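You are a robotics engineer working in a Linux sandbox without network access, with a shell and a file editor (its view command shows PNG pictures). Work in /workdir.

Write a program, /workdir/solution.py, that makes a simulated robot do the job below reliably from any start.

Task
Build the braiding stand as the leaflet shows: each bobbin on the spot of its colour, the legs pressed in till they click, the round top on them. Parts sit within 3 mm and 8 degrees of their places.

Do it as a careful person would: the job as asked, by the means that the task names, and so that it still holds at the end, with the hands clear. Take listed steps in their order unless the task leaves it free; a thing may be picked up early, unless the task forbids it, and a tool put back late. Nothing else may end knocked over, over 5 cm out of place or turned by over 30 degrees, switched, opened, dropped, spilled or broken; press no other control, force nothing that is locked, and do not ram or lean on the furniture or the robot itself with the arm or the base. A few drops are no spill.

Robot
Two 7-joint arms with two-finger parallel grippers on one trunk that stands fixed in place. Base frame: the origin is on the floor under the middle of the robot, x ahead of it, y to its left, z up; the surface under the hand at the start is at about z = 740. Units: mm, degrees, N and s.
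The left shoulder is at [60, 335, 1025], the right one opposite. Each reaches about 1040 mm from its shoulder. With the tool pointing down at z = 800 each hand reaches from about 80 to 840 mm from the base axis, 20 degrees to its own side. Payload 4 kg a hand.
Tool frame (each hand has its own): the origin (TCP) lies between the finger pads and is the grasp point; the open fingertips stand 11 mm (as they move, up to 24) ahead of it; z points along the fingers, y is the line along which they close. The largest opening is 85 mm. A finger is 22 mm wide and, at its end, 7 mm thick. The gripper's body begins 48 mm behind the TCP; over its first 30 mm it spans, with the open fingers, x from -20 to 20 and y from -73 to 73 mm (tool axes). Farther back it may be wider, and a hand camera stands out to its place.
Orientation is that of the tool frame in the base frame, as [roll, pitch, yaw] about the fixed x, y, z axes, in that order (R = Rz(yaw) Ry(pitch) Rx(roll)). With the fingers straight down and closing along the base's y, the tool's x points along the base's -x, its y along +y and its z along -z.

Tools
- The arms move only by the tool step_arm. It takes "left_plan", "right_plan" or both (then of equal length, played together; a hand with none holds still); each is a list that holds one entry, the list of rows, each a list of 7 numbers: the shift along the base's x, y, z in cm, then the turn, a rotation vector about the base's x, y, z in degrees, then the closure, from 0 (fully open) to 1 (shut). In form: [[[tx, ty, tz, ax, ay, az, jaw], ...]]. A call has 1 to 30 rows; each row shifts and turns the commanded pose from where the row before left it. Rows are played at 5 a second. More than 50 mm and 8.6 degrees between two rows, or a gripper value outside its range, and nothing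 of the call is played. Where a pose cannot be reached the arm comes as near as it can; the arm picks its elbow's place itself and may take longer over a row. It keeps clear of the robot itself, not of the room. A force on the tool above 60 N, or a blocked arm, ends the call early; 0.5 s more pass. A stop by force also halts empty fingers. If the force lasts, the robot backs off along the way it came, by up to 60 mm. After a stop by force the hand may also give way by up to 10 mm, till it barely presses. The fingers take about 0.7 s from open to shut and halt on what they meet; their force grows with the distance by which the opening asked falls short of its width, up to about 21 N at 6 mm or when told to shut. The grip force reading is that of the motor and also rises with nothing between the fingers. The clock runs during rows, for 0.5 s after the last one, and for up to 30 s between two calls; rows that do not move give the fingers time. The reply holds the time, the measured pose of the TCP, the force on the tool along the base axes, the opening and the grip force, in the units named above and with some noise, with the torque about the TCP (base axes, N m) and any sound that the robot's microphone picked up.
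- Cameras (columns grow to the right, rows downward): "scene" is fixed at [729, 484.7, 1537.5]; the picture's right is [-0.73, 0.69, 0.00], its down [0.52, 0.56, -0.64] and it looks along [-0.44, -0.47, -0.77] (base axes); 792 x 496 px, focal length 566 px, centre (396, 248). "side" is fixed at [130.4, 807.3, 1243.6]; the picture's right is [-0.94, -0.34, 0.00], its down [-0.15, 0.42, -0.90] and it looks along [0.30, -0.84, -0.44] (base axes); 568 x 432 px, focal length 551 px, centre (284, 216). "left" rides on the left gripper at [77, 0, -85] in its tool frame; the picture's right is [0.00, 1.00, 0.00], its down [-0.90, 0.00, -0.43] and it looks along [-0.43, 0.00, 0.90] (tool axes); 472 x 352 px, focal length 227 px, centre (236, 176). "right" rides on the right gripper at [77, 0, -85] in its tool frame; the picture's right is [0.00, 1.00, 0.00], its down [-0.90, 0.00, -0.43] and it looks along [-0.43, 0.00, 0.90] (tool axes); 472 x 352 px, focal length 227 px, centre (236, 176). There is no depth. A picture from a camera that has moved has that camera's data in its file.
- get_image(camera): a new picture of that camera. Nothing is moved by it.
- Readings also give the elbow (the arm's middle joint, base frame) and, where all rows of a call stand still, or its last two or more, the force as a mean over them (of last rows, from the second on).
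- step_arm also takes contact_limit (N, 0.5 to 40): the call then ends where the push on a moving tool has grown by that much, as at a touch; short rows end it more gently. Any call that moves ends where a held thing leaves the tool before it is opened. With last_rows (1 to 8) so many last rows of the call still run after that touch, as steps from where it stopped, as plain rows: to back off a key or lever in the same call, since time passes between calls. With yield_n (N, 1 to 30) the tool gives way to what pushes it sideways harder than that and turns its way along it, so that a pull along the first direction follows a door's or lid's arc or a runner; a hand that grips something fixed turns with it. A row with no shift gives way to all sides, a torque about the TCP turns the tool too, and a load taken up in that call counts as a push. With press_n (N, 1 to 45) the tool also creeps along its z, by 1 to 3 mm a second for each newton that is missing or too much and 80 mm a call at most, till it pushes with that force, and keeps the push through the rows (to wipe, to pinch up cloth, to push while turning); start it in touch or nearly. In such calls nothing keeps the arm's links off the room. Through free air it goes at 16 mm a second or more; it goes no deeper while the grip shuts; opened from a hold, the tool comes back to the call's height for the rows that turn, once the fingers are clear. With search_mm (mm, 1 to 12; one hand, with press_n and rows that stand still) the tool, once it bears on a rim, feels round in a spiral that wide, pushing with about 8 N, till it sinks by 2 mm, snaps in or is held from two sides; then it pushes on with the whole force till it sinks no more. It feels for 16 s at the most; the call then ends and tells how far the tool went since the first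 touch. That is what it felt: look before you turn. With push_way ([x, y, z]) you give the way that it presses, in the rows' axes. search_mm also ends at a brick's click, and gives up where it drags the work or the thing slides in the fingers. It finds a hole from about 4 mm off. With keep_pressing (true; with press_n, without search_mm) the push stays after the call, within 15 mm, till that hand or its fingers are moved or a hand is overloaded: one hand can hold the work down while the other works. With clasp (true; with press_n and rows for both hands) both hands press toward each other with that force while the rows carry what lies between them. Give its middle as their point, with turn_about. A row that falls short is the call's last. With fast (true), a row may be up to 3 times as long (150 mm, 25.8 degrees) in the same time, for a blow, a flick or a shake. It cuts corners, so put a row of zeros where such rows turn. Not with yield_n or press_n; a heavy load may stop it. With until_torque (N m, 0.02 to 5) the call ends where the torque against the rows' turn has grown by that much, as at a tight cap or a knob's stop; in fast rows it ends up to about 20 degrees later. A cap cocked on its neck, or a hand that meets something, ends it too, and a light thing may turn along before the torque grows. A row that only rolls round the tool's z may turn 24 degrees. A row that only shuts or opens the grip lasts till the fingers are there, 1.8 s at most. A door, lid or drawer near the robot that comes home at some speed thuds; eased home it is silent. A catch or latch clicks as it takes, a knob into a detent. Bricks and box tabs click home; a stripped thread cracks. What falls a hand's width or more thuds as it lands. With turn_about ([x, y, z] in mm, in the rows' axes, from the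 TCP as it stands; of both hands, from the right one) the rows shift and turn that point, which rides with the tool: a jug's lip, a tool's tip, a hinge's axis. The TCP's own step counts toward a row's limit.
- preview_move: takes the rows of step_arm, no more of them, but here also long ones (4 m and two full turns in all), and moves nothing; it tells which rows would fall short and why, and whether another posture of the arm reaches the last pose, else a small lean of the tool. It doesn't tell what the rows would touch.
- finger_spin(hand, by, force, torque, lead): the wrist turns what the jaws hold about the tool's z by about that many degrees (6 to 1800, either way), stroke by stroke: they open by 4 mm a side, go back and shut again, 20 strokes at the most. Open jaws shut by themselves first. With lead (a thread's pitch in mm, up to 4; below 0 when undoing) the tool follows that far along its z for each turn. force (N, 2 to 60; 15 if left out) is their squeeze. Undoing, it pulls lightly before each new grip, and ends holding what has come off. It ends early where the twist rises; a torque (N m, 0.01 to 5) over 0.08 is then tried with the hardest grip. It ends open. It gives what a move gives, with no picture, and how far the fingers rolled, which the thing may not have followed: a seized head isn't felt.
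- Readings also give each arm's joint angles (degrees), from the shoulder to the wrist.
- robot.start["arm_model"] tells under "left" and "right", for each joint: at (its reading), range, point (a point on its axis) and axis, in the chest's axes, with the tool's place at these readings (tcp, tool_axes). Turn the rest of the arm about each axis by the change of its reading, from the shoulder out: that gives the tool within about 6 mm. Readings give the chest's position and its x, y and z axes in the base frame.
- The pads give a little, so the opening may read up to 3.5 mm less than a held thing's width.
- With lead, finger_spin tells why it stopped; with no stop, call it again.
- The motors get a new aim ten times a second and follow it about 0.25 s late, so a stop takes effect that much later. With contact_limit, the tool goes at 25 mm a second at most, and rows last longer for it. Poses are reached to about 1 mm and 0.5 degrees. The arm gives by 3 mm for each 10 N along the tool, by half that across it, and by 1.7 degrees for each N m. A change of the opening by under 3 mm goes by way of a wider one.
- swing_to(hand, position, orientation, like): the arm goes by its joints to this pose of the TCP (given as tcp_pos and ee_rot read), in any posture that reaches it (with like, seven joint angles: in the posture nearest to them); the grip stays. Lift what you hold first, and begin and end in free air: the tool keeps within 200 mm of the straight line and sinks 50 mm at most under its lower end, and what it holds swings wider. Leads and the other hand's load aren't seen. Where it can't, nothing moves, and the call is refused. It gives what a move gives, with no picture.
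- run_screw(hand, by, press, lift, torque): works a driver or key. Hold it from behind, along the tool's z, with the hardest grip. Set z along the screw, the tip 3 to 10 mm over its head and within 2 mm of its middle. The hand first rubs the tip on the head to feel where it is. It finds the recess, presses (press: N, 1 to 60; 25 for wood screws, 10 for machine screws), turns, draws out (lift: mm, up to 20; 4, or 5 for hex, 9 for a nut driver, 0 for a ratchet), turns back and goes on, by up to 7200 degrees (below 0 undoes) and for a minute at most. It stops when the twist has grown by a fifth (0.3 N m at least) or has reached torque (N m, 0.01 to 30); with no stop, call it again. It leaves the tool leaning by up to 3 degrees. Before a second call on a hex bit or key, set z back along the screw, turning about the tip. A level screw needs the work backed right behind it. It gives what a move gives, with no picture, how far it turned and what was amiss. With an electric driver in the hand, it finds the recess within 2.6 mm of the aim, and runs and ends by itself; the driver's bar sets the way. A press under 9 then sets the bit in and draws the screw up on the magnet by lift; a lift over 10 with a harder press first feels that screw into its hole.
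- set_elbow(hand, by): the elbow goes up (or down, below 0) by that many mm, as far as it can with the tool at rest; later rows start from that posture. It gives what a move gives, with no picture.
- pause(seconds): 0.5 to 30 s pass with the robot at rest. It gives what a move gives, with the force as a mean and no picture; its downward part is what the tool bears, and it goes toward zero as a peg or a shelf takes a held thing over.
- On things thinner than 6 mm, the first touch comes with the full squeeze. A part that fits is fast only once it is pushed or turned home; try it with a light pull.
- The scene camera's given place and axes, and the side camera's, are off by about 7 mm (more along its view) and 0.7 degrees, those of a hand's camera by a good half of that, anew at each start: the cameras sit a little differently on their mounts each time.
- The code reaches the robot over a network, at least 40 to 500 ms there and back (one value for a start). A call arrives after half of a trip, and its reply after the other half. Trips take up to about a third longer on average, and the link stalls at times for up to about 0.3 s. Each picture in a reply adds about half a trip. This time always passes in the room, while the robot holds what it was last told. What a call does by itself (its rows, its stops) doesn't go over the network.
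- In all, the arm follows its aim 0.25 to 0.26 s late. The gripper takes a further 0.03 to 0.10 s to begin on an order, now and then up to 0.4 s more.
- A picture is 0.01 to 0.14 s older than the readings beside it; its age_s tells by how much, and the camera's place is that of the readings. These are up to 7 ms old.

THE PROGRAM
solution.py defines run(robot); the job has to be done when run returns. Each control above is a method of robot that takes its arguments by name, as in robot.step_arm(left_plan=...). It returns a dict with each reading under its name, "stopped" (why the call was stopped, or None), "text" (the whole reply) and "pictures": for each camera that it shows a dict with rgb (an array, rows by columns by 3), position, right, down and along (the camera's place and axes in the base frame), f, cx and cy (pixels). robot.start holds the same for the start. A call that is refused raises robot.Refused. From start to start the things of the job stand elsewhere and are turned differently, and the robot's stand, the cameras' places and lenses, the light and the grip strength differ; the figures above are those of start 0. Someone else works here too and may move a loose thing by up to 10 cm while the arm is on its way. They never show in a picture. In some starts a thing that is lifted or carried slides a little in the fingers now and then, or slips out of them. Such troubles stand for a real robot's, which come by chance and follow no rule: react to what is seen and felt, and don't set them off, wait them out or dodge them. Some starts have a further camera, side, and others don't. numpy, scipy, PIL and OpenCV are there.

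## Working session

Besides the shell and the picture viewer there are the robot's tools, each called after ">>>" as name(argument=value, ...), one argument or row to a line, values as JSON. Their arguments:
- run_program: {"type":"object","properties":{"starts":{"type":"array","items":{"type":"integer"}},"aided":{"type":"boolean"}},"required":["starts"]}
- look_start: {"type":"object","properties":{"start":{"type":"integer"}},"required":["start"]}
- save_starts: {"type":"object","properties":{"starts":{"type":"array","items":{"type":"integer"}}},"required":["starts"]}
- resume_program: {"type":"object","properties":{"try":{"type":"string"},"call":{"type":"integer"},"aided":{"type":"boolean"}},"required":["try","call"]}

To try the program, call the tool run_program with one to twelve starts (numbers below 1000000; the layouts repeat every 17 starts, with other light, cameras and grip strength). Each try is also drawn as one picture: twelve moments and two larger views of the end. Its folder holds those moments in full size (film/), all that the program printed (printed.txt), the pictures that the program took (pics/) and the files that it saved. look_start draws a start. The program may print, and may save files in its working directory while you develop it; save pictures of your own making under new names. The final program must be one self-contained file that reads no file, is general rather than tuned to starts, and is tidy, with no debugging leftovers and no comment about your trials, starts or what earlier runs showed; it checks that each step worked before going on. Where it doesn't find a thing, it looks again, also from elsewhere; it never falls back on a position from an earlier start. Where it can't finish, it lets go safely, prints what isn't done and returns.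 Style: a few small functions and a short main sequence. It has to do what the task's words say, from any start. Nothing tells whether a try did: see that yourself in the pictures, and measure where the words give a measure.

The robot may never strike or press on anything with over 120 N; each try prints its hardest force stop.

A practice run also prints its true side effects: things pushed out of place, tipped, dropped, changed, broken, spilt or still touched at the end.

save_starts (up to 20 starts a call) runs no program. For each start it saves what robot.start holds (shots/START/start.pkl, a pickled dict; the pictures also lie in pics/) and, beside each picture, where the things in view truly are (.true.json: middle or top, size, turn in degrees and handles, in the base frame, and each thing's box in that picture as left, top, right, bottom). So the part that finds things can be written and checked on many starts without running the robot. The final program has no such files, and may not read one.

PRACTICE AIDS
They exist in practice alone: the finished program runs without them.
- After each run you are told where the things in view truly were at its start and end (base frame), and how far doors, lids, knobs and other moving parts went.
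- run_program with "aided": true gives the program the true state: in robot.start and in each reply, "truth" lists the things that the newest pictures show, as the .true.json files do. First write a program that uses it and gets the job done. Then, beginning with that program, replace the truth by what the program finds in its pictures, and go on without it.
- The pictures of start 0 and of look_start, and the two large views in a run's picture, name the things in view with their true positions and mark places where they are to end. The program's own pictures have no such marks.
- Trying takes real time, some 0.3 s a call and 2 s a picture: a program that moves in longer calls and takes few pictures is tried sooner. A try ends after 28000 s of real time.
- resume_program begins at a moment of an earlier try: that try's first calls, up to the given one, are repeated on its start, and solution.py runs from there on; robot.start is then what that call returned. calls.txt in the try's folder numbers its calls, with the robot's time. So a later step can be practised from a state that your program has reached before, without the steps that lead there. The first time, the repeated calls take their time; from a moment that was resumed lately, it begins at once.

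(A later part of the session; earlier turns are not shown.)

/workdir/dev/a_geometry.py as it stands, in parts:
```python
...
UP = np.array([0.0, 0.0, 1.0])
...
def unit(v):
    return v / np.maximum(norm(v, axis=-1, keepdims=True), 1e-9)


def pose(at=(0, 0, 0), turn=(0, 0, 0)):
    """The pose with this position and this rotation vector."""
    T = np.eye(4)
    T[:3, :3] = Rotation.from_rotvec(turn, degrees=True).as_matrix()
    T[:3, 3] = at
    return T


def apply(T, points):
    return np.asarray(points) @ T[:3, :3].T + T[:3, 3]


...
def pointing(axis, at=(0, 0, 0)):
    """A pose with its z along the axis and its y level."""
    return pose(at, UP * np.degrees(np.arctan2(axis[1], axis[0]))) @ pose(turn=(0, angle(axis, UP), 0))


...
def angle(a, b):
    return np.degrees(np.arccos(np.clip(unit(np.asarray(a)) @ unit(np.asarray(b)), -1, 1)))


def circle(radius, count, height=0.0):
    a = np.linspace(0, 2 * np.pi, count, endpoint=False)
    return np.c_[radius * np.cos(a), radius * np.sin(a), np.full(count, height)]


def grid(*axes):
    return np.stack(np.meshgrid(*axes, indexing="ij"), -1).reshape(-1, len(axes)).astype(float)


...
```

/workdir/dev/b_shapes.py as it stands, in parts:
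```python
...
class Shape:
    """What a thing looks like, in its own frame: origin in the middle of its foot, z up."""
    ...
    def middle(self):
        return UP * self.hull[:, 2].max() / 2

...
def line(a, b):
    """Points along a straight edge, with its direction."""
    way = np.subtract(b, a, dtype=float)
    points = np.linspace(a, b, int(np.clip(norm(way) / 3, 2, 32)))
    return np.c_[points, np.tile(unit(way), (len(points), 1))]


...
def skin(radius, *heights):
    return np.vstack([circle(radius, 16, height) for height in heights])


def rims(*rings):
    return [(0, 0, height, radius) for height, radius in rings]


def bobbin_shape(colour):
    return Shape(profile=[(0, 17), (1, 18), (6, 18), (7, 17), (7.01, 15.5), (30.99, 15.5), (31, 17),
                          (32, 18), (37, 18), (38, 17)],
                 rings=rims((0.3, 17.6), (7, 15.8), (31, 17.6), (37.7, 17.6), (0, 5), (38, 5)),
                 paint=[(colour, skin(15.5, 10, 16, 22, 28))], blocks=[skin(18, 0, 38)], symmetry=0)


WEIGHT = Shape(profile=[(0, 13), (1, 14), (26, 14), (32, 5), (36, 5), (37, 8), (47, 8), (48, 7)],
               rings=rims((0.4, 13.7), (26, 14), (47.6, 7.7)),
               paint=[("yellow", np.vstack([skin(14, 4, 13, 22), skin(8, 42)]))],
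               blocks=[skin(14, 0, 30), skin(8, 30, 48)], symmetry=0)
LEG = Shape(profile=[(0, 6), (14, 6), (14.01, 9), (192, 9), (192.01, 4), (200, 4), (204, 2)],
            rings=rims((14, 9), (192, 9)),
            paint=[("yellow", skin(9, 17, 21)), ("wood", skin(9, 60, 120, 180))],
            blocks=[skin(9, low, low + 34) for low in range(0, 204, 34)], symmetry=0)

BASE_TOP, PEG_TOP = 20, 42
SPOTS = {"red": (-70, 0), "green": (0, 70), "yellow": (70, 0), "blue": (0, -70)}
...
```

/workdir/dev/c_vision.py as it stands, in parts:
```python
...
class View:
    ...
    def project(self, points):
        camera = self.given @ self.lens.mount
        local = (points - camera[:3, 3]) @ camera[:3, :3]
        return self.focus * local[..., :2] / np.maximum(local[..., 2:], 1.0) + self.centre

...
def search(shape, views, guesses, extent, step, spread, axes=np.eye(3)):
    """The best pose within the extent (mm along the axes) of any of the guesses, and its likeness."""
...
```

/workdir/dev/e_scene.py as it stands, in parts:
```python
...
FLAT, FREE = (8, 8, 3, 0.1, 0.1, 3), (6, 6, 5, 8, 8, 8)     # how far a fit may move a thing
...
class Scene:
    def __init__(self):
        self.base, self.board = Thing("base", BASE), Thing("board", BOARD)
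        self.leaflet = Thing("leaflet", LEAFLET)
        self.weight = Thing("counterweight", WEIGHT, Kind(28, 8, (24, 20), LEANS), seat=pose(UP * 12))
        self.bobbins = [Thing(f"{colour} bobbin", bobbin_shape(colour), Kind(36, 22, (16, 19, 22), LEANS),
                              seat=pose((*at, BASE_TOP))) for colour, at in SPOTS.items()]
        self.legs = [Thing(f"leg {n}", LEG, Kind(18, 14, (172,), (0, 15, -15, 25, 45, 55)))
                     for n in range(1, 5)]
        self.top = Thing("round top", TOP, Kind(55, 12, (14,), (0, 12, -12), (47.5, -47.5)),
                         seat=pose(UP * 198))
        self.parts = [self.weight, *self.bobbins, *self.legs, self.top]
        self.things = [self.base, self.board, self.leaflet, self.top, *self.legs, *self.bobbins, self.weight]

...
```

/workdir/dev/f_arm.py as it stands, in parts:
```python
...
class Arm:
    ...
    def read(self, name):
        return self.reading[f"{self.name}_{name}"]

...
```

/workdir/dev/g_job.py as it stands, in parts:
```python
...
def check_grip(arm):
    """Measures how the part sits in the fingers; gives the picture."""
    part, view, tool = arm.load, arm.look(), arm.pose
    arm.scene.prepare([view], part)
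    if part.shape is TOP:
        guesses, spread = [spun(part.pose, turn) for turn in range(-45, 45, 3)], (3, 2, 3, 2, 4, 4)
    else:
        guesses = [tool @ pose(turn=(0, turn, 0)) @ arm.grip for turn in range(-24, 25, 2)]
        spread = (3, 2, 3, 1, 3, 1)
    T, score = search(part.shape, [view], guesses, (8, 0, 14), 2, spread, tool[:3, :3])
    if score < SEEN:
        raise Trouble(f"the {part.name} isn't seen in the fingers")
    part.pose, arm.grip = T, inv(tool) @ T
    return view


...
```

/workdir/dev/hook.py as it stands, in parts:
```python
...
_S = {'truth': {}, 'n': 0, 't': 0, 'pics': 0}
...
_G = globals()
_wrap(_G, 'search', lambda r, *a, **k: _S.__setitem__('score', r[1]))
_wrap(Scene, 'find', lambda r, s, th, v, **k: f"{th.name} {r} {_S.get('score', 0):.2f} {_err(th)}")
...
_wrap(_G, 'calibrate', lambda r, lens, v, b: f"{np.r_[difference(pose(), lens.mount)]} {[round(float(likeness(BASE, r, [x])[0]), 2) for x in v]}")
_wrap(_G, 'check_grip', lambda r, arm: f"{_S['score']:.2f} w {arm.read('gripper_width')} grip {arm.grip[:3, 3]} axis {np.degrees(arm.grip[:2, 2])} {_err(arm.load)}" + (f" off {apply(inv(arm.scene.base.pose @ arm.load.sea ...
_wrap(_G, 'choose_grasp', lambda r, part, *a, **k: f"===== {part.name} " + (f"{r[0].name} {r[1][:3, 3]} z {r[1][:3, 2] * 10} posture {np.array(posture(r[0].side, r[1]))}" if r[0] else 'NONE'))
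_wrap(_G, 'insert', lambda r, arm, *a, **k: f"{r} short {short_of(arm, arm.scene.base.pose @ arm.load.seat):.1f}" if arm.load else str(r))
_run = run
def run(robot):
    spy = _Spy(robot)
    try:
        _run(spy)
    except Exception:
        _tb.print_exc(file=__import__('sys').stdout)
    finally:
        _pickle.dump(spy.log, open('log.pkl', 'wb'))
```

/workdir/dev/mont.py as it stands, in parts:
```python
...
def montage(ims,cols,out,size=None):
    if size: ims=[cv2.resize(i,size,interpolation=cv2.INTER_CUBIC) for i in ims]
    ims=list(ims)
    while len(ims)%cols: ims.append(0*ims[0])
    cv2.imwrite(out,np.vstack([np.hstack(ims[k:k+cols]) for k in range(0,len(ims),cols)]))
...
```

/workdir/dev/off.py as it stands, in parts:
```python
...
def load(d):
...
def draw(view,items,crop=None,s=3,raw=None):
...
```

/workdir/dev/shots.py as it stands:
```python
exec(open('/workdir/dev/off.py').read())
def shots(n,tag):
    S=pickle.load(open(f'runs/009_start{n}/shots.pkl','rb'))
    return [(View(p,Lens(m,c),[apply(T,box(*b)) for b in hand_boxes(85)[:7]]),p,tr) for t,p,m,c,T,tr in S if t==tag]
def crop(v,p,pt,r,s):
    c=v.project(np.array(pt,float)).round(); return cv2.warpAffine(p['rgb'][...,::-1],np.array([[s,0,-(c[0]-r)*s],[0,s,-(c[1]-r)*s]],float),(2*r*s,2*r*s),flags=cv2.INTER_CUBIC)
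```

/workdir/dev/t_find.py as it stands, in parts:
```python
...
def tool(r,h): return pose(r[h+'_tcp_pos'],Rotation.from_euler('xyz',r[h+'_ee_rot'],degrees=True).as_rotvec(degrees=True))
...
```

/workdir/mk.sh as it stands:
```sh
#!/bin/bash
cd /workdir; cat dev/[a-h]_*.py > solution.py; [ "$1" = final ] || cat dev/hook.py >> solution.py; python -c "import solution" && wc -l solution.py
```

View /workdir/tmp/a.png

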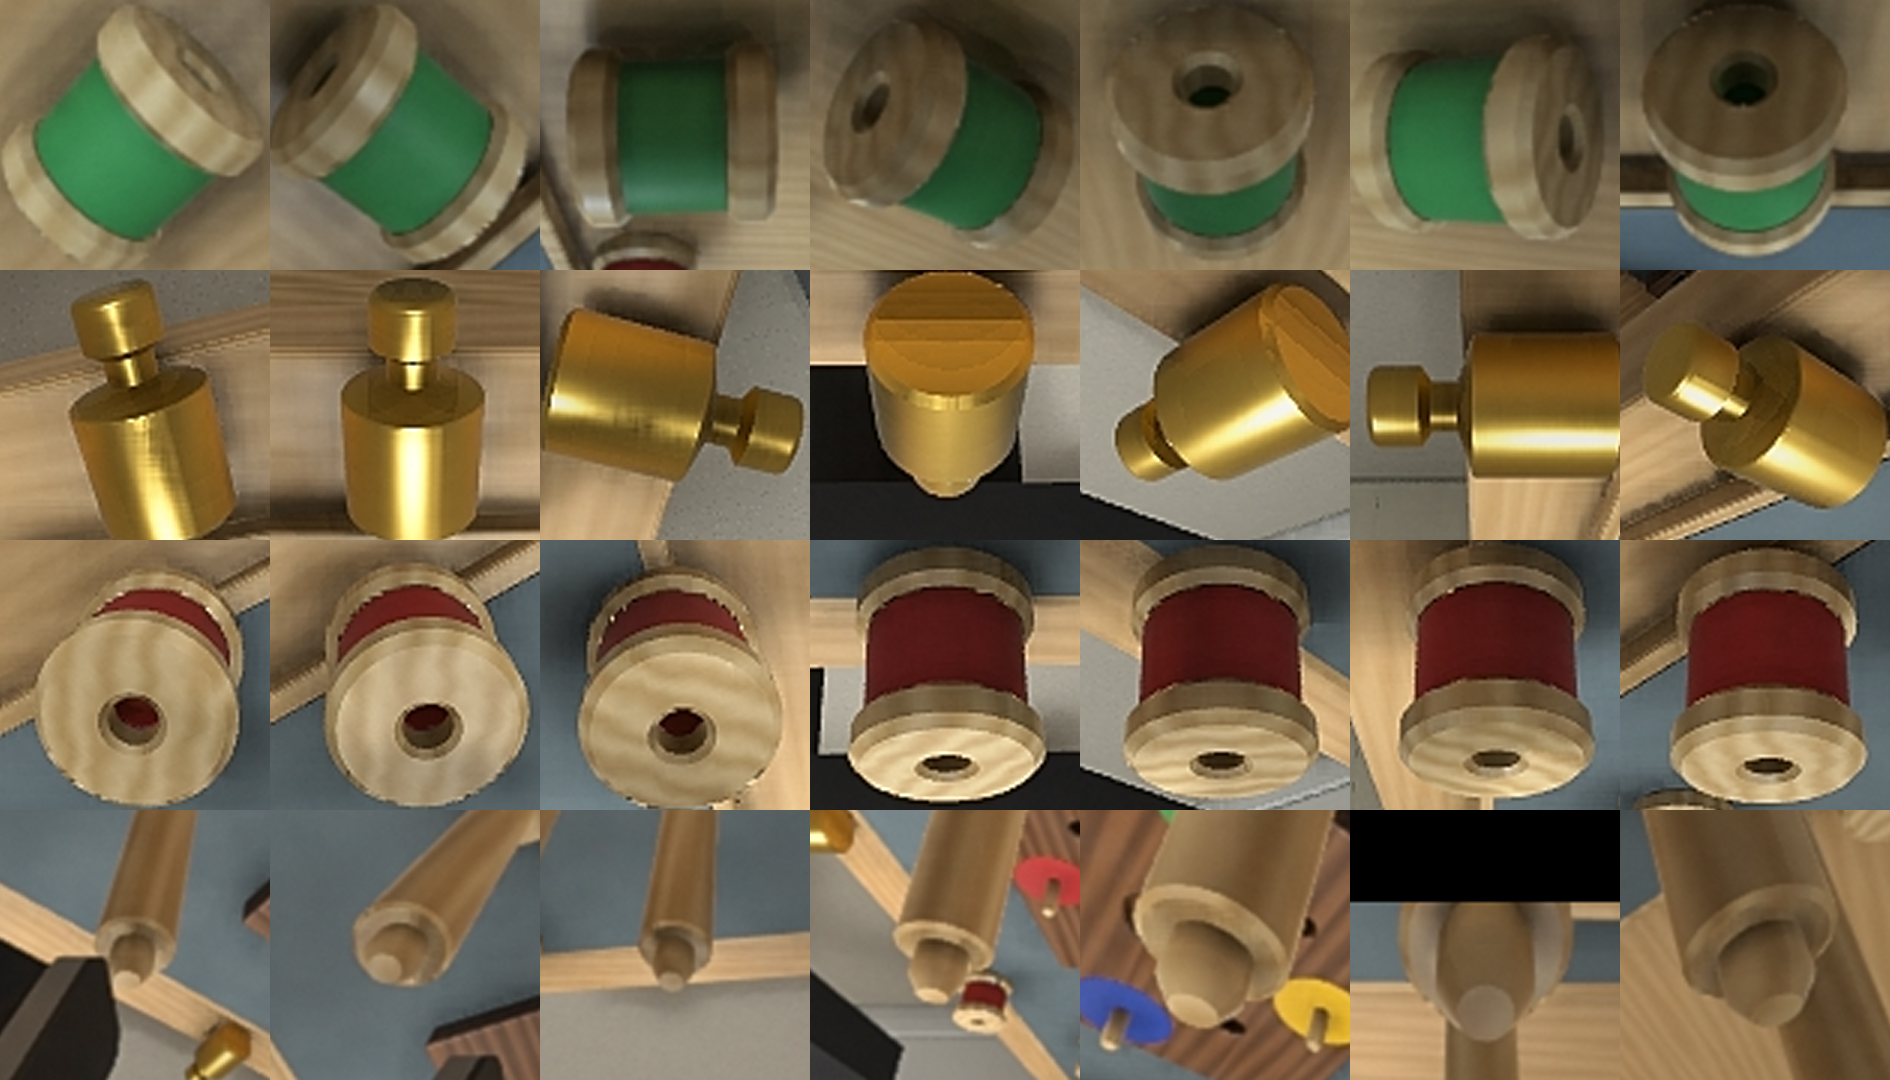

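```bash
cd /workdir && cat > tmp/m.py <<'E'
exec(open('/workdir/dev/shots.py').read())
def heat(V,T,R,H):
    r,h=np.meshgrid(np.arange(0,R,.125),np.arange(*H,.125)); acc=np.zeros(r.shape); n=0
    for v in V:
        eye=apply(inv(T),v.eye); az=np.arctan2(eye[1],eye[0])
        im=cv2.GaussianBlur(np.sqrt(v.rgb),(0,0),.5); gx,gy=cv2.Scharr(im,-1,1,0),cv2.Scharr(im,-1,0,1)
        for a in az+np.radians(np.arange(-100,101,8)):
            p=apply(T,np.stack([r*np.cos(a),r*np.sin(a),h],-1)); t=T[:3,:3]@[-np.sin(a),np.cos(a),0]
            u=v.project(p); nn=unit(v.project(p+.1*t)-u)[...,::-1]*(1,-1); u=u.astype(np.float32)
            g=cv2.remap(gx,u,None,cv2.INTER_CUBIC)*nn[...,:1]+cv2.remap(gy,u,None,cv2.INTER_CUBIC)*nn[...,1:]
            acc+=np.sqrt(norm(g,axis=-1))
    acc=(acc-np.percentile(acc,5))/(acc.max()-np.percentile(acc,5))
    im=cv2.applyColorMap(np.uint8(acc.clip(0,1)*255),cv2.COLORMAP_INFERNO)[::-1]
    im=cv2.resize(im,None,fx=2,fy=2)
    for x in range(0,R,2):
        cv2.line(im,(x*16,0),(x*16,2000),(90,90,90),1) if x%4==0 else 0; cv2.putText(im,str(x),(x*16,12),0,.4,(255,255,255))
    for y in range(H[0],H[1],2):
        yy=(H[1]-y)*16; cv2.line(im,(0,yy),(2000,yy),(90,90,90),1) if y%4==0 else 0; cv2.putText(im,str(y),(0,yy),0,.4,(255,255,255))
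    from scipy.ndimage import maximum_filter
    pk=np.argwhere((maximum_filter(acc,9)==acc)&(acc>.35)); print([(float(h[i,j]),float(r[i,j]),round(acc[i,j],2).item()) for i,j in pk])
    return im
ims=[]
for n,tag,pt,sh,lying in ((14,'lying',(429,-342,758),bobbin_shape('green'),1),(2,'bobbin',(390,-187,771),bobbin_shape('red'),0),(2,'lying',(352,-21,754),WEIGHT,1),(2,'legtop',(560,155,860),LEG,0)):
    V=[s[0] for s in shots(n,tag)]; pt=np.array(pt,float); m=sh.middle[2]
    G=[pointing(w,pt-m*w) for w in circle(1,36)] if lying else [pose(pt-m*UP)]
    T,s=search(sh,V,G,(3,3,3),3,FREE if lying else (3,3,3,.1,.1,.1)); print(s,apply(T,sh.middle)-pt,T[:3,2])
    ims.append(heat(V,T,22,(-4,52) if sh is not LEG else (156,212)))
montage(ims,4,'tmp/a.png')
E
python tmp/m.py
```

```text
0.6582100849397352 [ 0.59 -0.35  0.48] [-0.02  1.    0.  ]
[(-4.0, 0.25, 0.52), (-3.125, 13.875, 0.36), (-1.25, 2.0, 0.71), (-1.0, 5.375, 0.73), (-0.125, 12.25, 0.42), (0.125, 1.125, 0.74), (0.125, 17.0, 0.61), (0.5, 4.375, 0.56), (2.125, 13.75, 0.44), (5.625, 17.875, 0.5), (7.25, 15.5, 1.0), (22.875, 7.0, 0.37), (24.625, 9.625, 0.47), (25.75, 12.0, 0.48), (28.25, 16.75, 0.82), (29.125, 0.0, 0.41), (29.375, 18.125, 0.9), (31.5, 15.375, 0.44), (31.625, 1.25, 0.54), (32.375, 13.5, 0.41), (33.625, 4.25, 0.6), (34.875, 0.0, 0.72), (35.75, 3.5, 0.78), (36.625, 0.875, 0.64), (36.875, 16.375, 0.78), (37.125, 5.125, 0.67), (38.0, 0.0, 0.48), (38.5, 2.5, 0.71), (39.125, 17.0, 0.53), (39.5, 12.375, 0.51), (40.125, 14.625, 0.44), (40.25, 16.75, 0.52), (40.5, 0.0, 0.62), (40.625, 4.125, 0.44), (41.0, 10.875, 0.48), (41.75, 13.5, 0.44), (42.25, 9.0, 0.45), (43.25, 15.5, 0.38), (43.5, 6.0, 0.37), (43.5, 9.625, 0.46), (44.375, 4.5, 0.35), (44.875, 9.0, 0.4), (45.875, 14.25, 0.36), (46.125, 1.75, 0.45), (47.0,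 13.125, 0.37), (51.875, 6.5, 0.36)]
0.7131259159354412 [0.62 0.37 0.72] [-0.  0.  1.]
[(-3.75, 0.375, 0.41), (-3.25, 12.125, 0.37), (-1.875, 3.125, 0.44), (-1.625, 14.0, 0.37), (0.5, 16.125, 0.39), (1.125, 16.75, 0.39), (3.125, 13.625, 0.44), (3.625, 9.5, 0.37), (6.375, 16.875, 0.44), (8.125, 14.5, 0.61), (10.375, 17.375, 0.51), (26.375, 0.0, 0.36), (30.375, 0.625, 0.53), (30.375, 16.75, 0.51), (33.5, 2.0, 0.53), (35.625, 16.625, 0.43), (35.75, 0.25, 0.66), (36.625, 18.125, 0.41), (37.25, 3.75, 1.0), (38.875, 0.0, 0.64), (39.25, 17.75, 0.37), (40.25, 4.5, 0.62), (41.5, 1.375, 0.36), (45.125, 0.625, 0.57), (46.0, 4.25, 0.45), (47.125, 7.125, 0.37)]
0.6995017170481799 [0.03 0.41 0.53] [-1.   -0.02 -0.01]
[(-4.0, 11.75, 0.43), (-2.875, 0.25, 0.36), (-2.25, 4.125, 0.45), (-1.375, 13.125, 0.74), (-1.0, 3.0, 0.35), (0.0, 13.875, 0.79), (0.875, 1.75, 0.37), (0.875, 2.625, 0.37), (1.0, 4.625, 0.43), (1.0, 18.0, 0.38), (7.25, 14.375, 0.35), (16.125, 2.5, 0.36), (19.0, 0.25, 0.68), (20.875, 4.375, 0.37), (21.875, 0.0, 0.39), (22.125, 1.375, 0.39), (26.375, 13.75, 1.0), (26.75, 2.25, 0.5), (26.75, 4.875, 0.37), (28.0, 13.75, 0.82), (28.75, 0.25, 0.88), (29.625, 3.25, 0.75), (29.625, 5.125, 0.67), (30.125, 0.0, 0.89), (30.75, 9.375, 0.46), (31.0, 7.25, 0.44), (31.625, 1.375, 0.54), (32.25, 0.0, 0.69), (32.5, 9.125, 0.37), (33.875, 1.125, 0.92), (34.0, 10.875, 0.4), (34.375, 2.375, 0.87), (34.625, 5.0, 0.9), (34.875, 0.25, 0.9), (35.5, 13.375, 0.43), (36.125, 12.5, 0.43), (36.25, 5.625, 0.84), (36.625, 8.0, 0.81), (37.375, 0.0, 0.95), (37.375, 2.0, 0.88), (37.75, 12.0, 0.43), (38.5, 8.125, 0.69), (38.75, 11.625, 0.38), (38.875, 0.125, 0.79), (40.0, 1.125, 0.6), (40.625, 7.875, 0.43), (42.0, 1.375, 0.6), (43.625, 0.875, 0.49), (44.0, 2.875, 0.37), (44.5, 0.25, 0.54), (44.625, 2.875,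 0.37), (46.125, 8.125, 0.88), (49.625, 1.125, 0.38), (49.75, 3.125, 0.46)]
0.5874947776724877 [-0.05  0.06  0.37] [-0.  0.  1.]
[(183.0, 0.0, 0.43), (183.375, 9.125, 0.39), (185.25, 3.0, 0.42), (188.0, 3.25, 0.59), (188.375, 0.375, 0.58), (189.0, 9.125, 0.41), (190.5, 0.375, 0.46), (192.0, 9.0, 0.8), (193.0, 4.875, 1.0), (193.75, 8.5, 0.6), (195.5, 7.5, 0.49), (195.625, 5.0, 0.66), (203.0, 2.875, 0.98), (205.125, 0.0, 0.46), (206.25, 0.0, 0.41), (207.125, 6.875, 0.36)]
```

View /workdir/tmp/a.png

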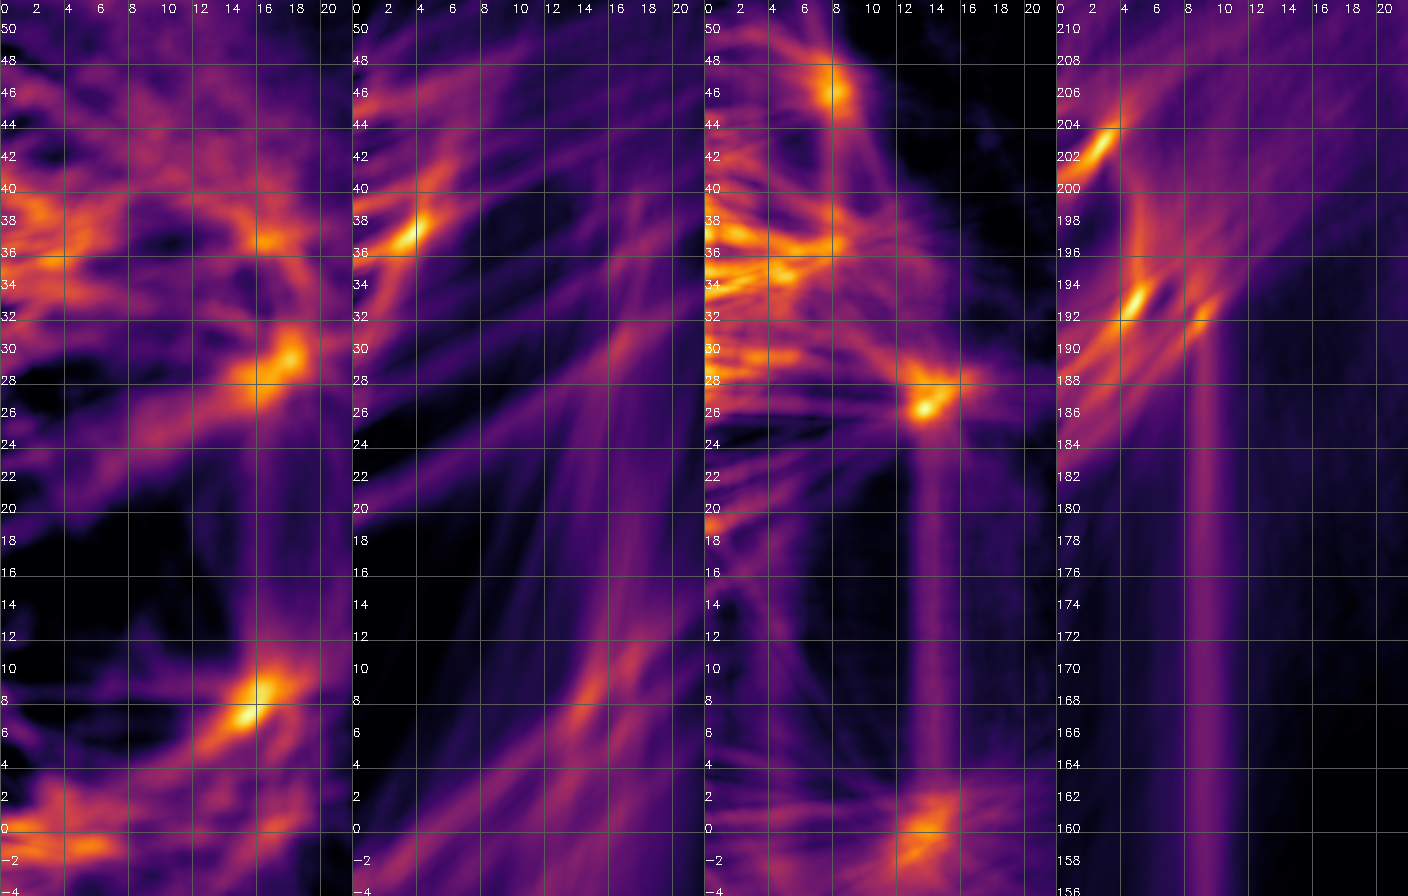

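```bash
cd /workdir && python - <<'E'
b=open('dev/b_shapes.py').read()
i,j=b.index('def bobbin_shape'),b.index('BASE_TOP, PEG_TOP')
b=b[:i]+'''def bobbin_shape(colour):
    half = [(0, 16), (2, 18), (7, 18), (9, 15.8)]
    profile = half + [(38 - height, radius) for height, radius in half[::-1]]
    return Shape(profile=profile, rings=rims(*profile, (0, 5.5), (38, 5.5)),
                 paint=[(colour, skin(15.8, 12, 17, 21, 26))], blocks=[skin(18, 0, 38)], symmetry=0)


WEIGHT = Shape(profile=[(0, 12.7), (1.3, 14), (28, 14), (31, 4.5), (36, 4.5), (38, 8), (47, 8), (48, 7)],
               rings=rims((1.3, 14), (28, 14), (38, 8), (47.3, 7.9)),
               paint=[("yellow", np.vstack([skin(14, 4, 13, 22), skin(8, 42)]))],
               blocks=[skin(14, 0, 30), skin(8, 30, 48)], symmetry=0)
LEG = Shape(profile=[(0, 6), (14, 6), (14.01, 9), (193, 9), (194, 8), (194.01, 5), (199, 5), (204, 2.8)],
            rings=rims((14, 9), (193, 9), (194, 5), (204, 2.8)),
            paint=[("yellow", skin(9, 17, 21)), ("wood", skin(9, 60, 120, 180))],
            blocks=[skin(9, low, low + 34) for low in range(0, 204, 34)], symmetry=0)

'''+b[j:]
open('dev/b_shapes.py','w').write(b)
E
cat > tmp/m.py <<'E'
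exec(open('/workdir/dev/shots.py').read())
ims=[]
for n,tag,pt,sh,lying,sel in ((14,'lying',(429,-342,758),bobbin_shape('green'),1,(3,5)),(2,'bobbin',(390,-187,771),bobbin_shape('red'),0,(2,4)),(2,'lying',(352,-21,754),WEIGHT,1,(2,6))):
    S=shots(n,tag); V=[s[0] for s in S]; pt=np.array(pt,float); m=sh.middle[2]
    G=[pointing(w,pt-m*w) for w in circle(1,36)] if lying else [pose(pt-m*UP)]
    T,s=search(sh,V,G,(3,3,3),3,FREE); print(s,apply(T,sh.middle)-pt,T[:3,2])
    for k,(v,p,_) in enumerate(S):
        P,s=search(sh,[v],[T],(2,2,2),2,(3,3,3,3,3,3)); print('  ',round(s,2),apply(P,sh.middle)-apply(T,sh.middle),angle(P[:3,2],T[:3,2]).round(1))
        if k in sel: ims.append(draw(v,[(sh,P)],crop=50,s=6,raw=p))
montage(ims,3,'tmp/a.png')
E
python tmp/m.py
```

```text
0.7944216966366664 [ 0.46 -1.01  0.83] [ 0.07 -1.   -0.  ]
   0.71 [-0.17 -0.59  0.21] 0.8
   0.75 [ 0.15 -0.53 -0.09] 0.6
   0.83 [ 0.91 -0.41  0.06] 0.6
   0.75 [-0.06  0.48 -0.05] 0.7
   0.77 [-0.53 -0.14 -0.62] 0.7
   0.77 [-0.45  0.08 -0.22] 0.7
   0.8 [ 0.13 -0.24  0.3 ] 0.5
   0.84 [ 1.02  0.11 -0.05] 0.6
0.794593197098421 [0.85 0.64 1.21] [-0.  0.  1.]
   0.63 [-0.51  0.65  0.51] 0.2
   0.57 [1.15 1.09 0.15] 0.3
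   0.79 [0.97 0.97 0.22] 0.2
   0.81 [-0.45  0.93  0.08] 0.1
   0.89 [ 0.32 -0.68  0.57] 0.3
   0.88 [ 1.05 -0.38  0.1 ] 0.3
   0.87 [ 1.25  0.42 -0.13] 0.4
   0.89 [ 1.    0.9  -0.02] 0.2
0.7395772273398294 [1.15 0.51 0.62] [-1.    0.01 -0.  ]
   0.75 [-2.05 -0.   -1.06] 0.9
   0.74 [ 0.6   0.3  -1.53] 1.2
   0.72 [ 0.38  0.8  -0.91] 0.7
   0.75 [-1.7   0.18 -0.5 ] 0.7
   0.75 [-0.91 -1.06  0.34] 0.6
   0.72 [-0.95 -1.59 -0.55] 0.8
   0.76 [ 0.25 -0.07 -0.04] 0.8
   0.72 [ 1.41 -0.8  -0.93] 1.4
```

View /workdir/tmp/a.png

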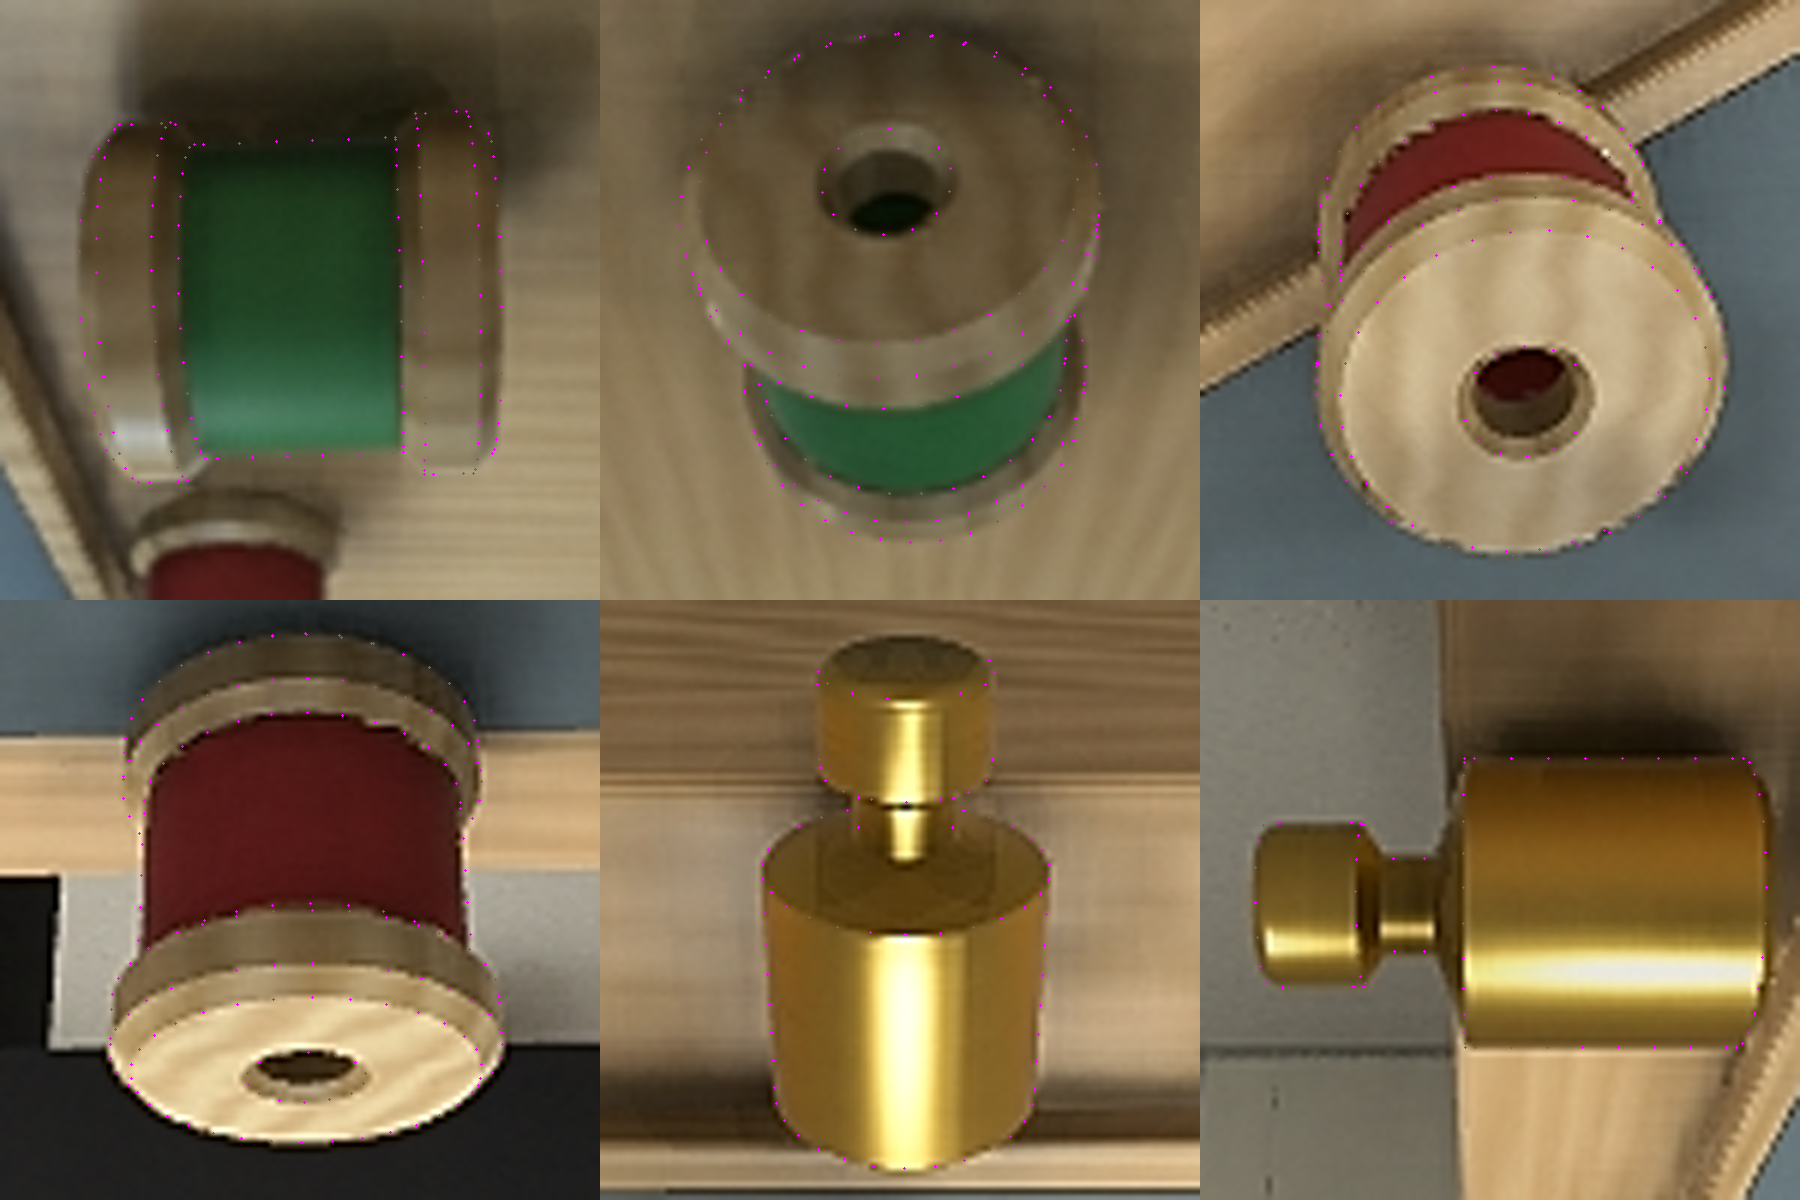

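```bash
cd /workdir && cat > tmp/m.py <<'E'
exec(open('/workdir/dev/shots.py').read())
ims=[]
for n,tag,pt,sh,lying,sel in ((14,'lying',(429,-342,758),bobbin_shape('green'),1,(5,7,4,6)),(2,'bobbin',(390,-187,771),bobbin_shape('red'),0,(2,3))):
    S=shots(n,tag); V=[s[0] for s in S]; pt=np.array(pt,float); m=sh.middle[2]
    G=[pointing(w,pt-m*w) for w in circle(1,36)] if lying else [pose(pt-m*UP)]
    T,s=search(sh,V,G,(3,3,3),3,FREE)
    for k in sel:
        v,p,_=S[k]; P,s=search(sh,[v],[T],(2,2,2),2,(3,3,3,3,3,3))
        end=38 if apply(inv(P),v.eye)[2]>19 else 0
        g=grid(np.linspace(-20,20,480),np.linspace(-20,20,480),[end]); u=v.project(apply(P,g)).reshape(480,480,2).astype(np.float32)
        im=cv2.remap(p['rgb'][...,::-1],u,None,cv2.INTER_CUBIC); im=np.uint8(np.clip(im*(150/im[150:330,100:160].mean()),0,255))
        for r in (4,5,6,7,16): 
            for q in circle(r,12): cv2.circle(im,(int(q[0]*12+240),int(q[1]*12+240)),1,(255,0,255),-1)
        cv2.putText(im,f'{tag} y={apply(P,UP*end)[1]:.0f}',(5,20),0,.7,(255,255,255),2); ims.append(im)
montage(ims,3,'tmp/a.png')
E
python tmp/m.py
```

```text
(no output)
```

View /workdir/tmp/a.png

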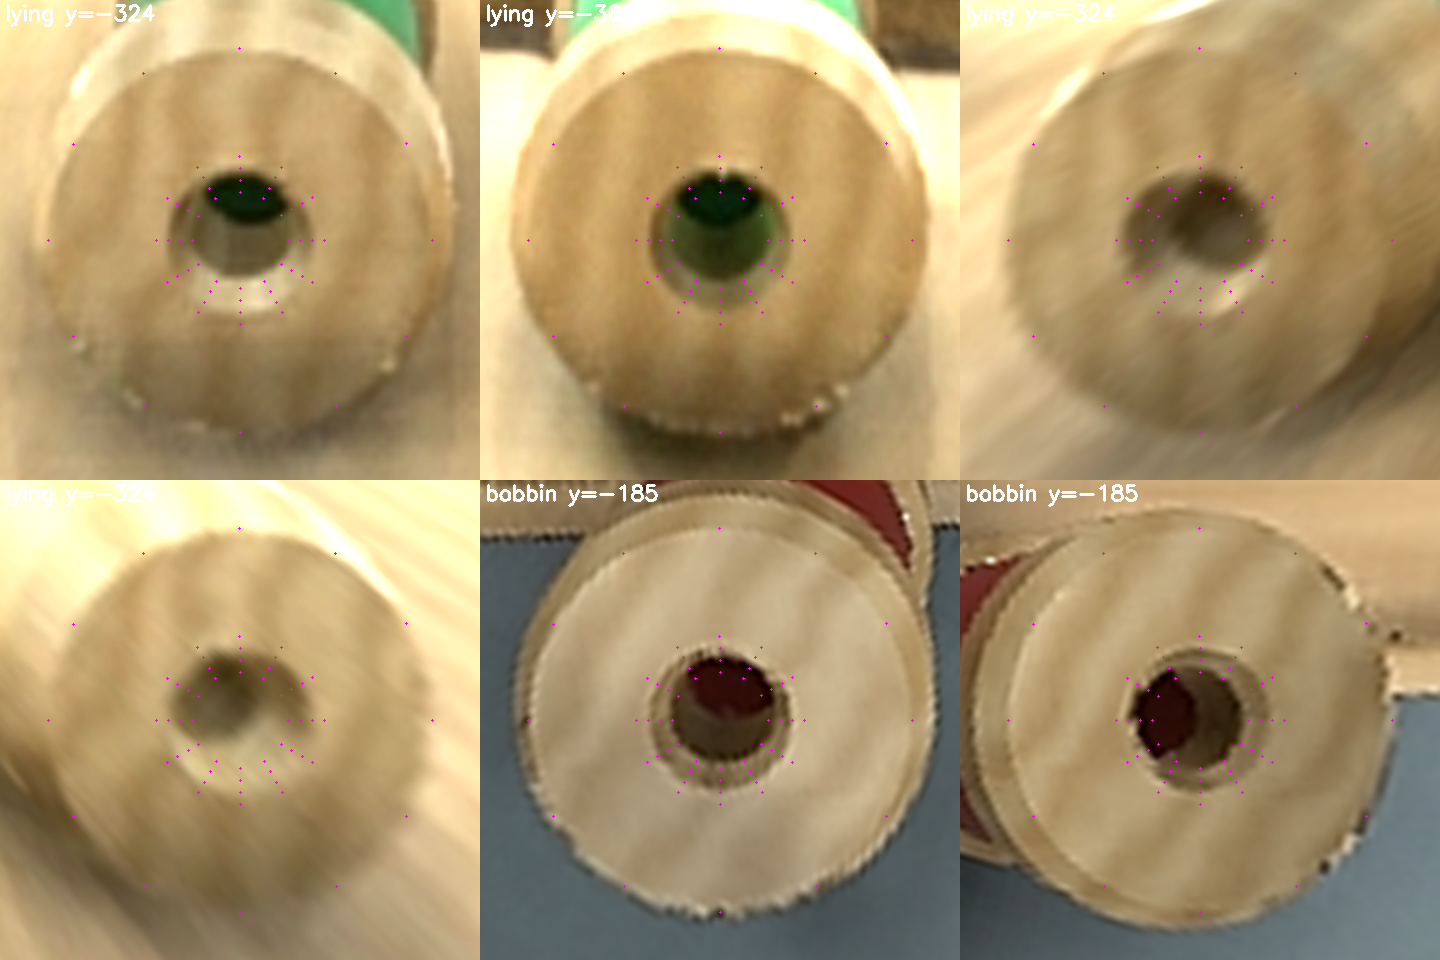

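```bash
cd /workdir && sed -i 's/(0, 5.5), (38, 5.5)/(0, 5.8), (38, 5.8)/; s/Kind(55, 12,/Kind(55, 10,/' dev/b_shapes.py dev/e_scene.py && sed -i 's/seat=pose(UP \* 198)/seat=pose(UP * 200)/' dev/e_scene.py && python - <<'E'
g=open('dev/g_job.py').read()
g=g.replace('''    T, score = search(part.shape, [view], guesses, (8, 0, 14), 2, spread, tool[:3, :3])
''','''    kept = search(part.shape, [view], [part.pose], (2, 2, 2), 2, spread, tool[:3, :3])
    slid = search(part.shape, [view], guesses, (8, 0, 14), 2, spread, tool[:3, :3])
    T, score = slid if slid[1] > kept[1] + 0.05 else kept
''')
open('dev/g_job.py','w').write(g)
h=open('dev/hook.py').read()
h=h.replace("_run = run\n",'''_cases = []
_cg = check_grip
def check_grip(arm):
    prior = arm.grip
    v = _cg(arm)
    _cases.append(dict(n=_S['n'], name=arm.load.name, side=arm.name, mount=arm.lens.mount, cast=arm.lens.cast, tool=arm.pose, width=arm.read('gripper_width'), prior=prior, grip=arm.grip, base=arm.scene.base.pose, blocks=arm.scene.blocks(arm.load, arm.scene.board, arm.scene.base)))
    return v
_run = run
''').replace("_pickle.dump(spy.log, open('log.pkl', 'wb'))","_pickle.dump(spy.log, open('log.pkl', 'wb')); _pickle.dump(_cases, open('cases.pkl', 'wb'))")
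h=h.replace('''f"{_S['score']:.2f} w {''','''f"{_S['prev']:.2f}/{_S['score']:.2f} w {''').replace("_S.__setitem__('score', r[1])","_S.update(prev=_S.get('score', 0), score=r[1])")
h+="        for _ in range(25): print('.' * 100)\n"
h=h.replace("        for _ in range(25): print('.' * 100)\n","")
open('dev/hook.py','w').write(h)
E
./mk.sh
```

```text
1035 solution.py
```

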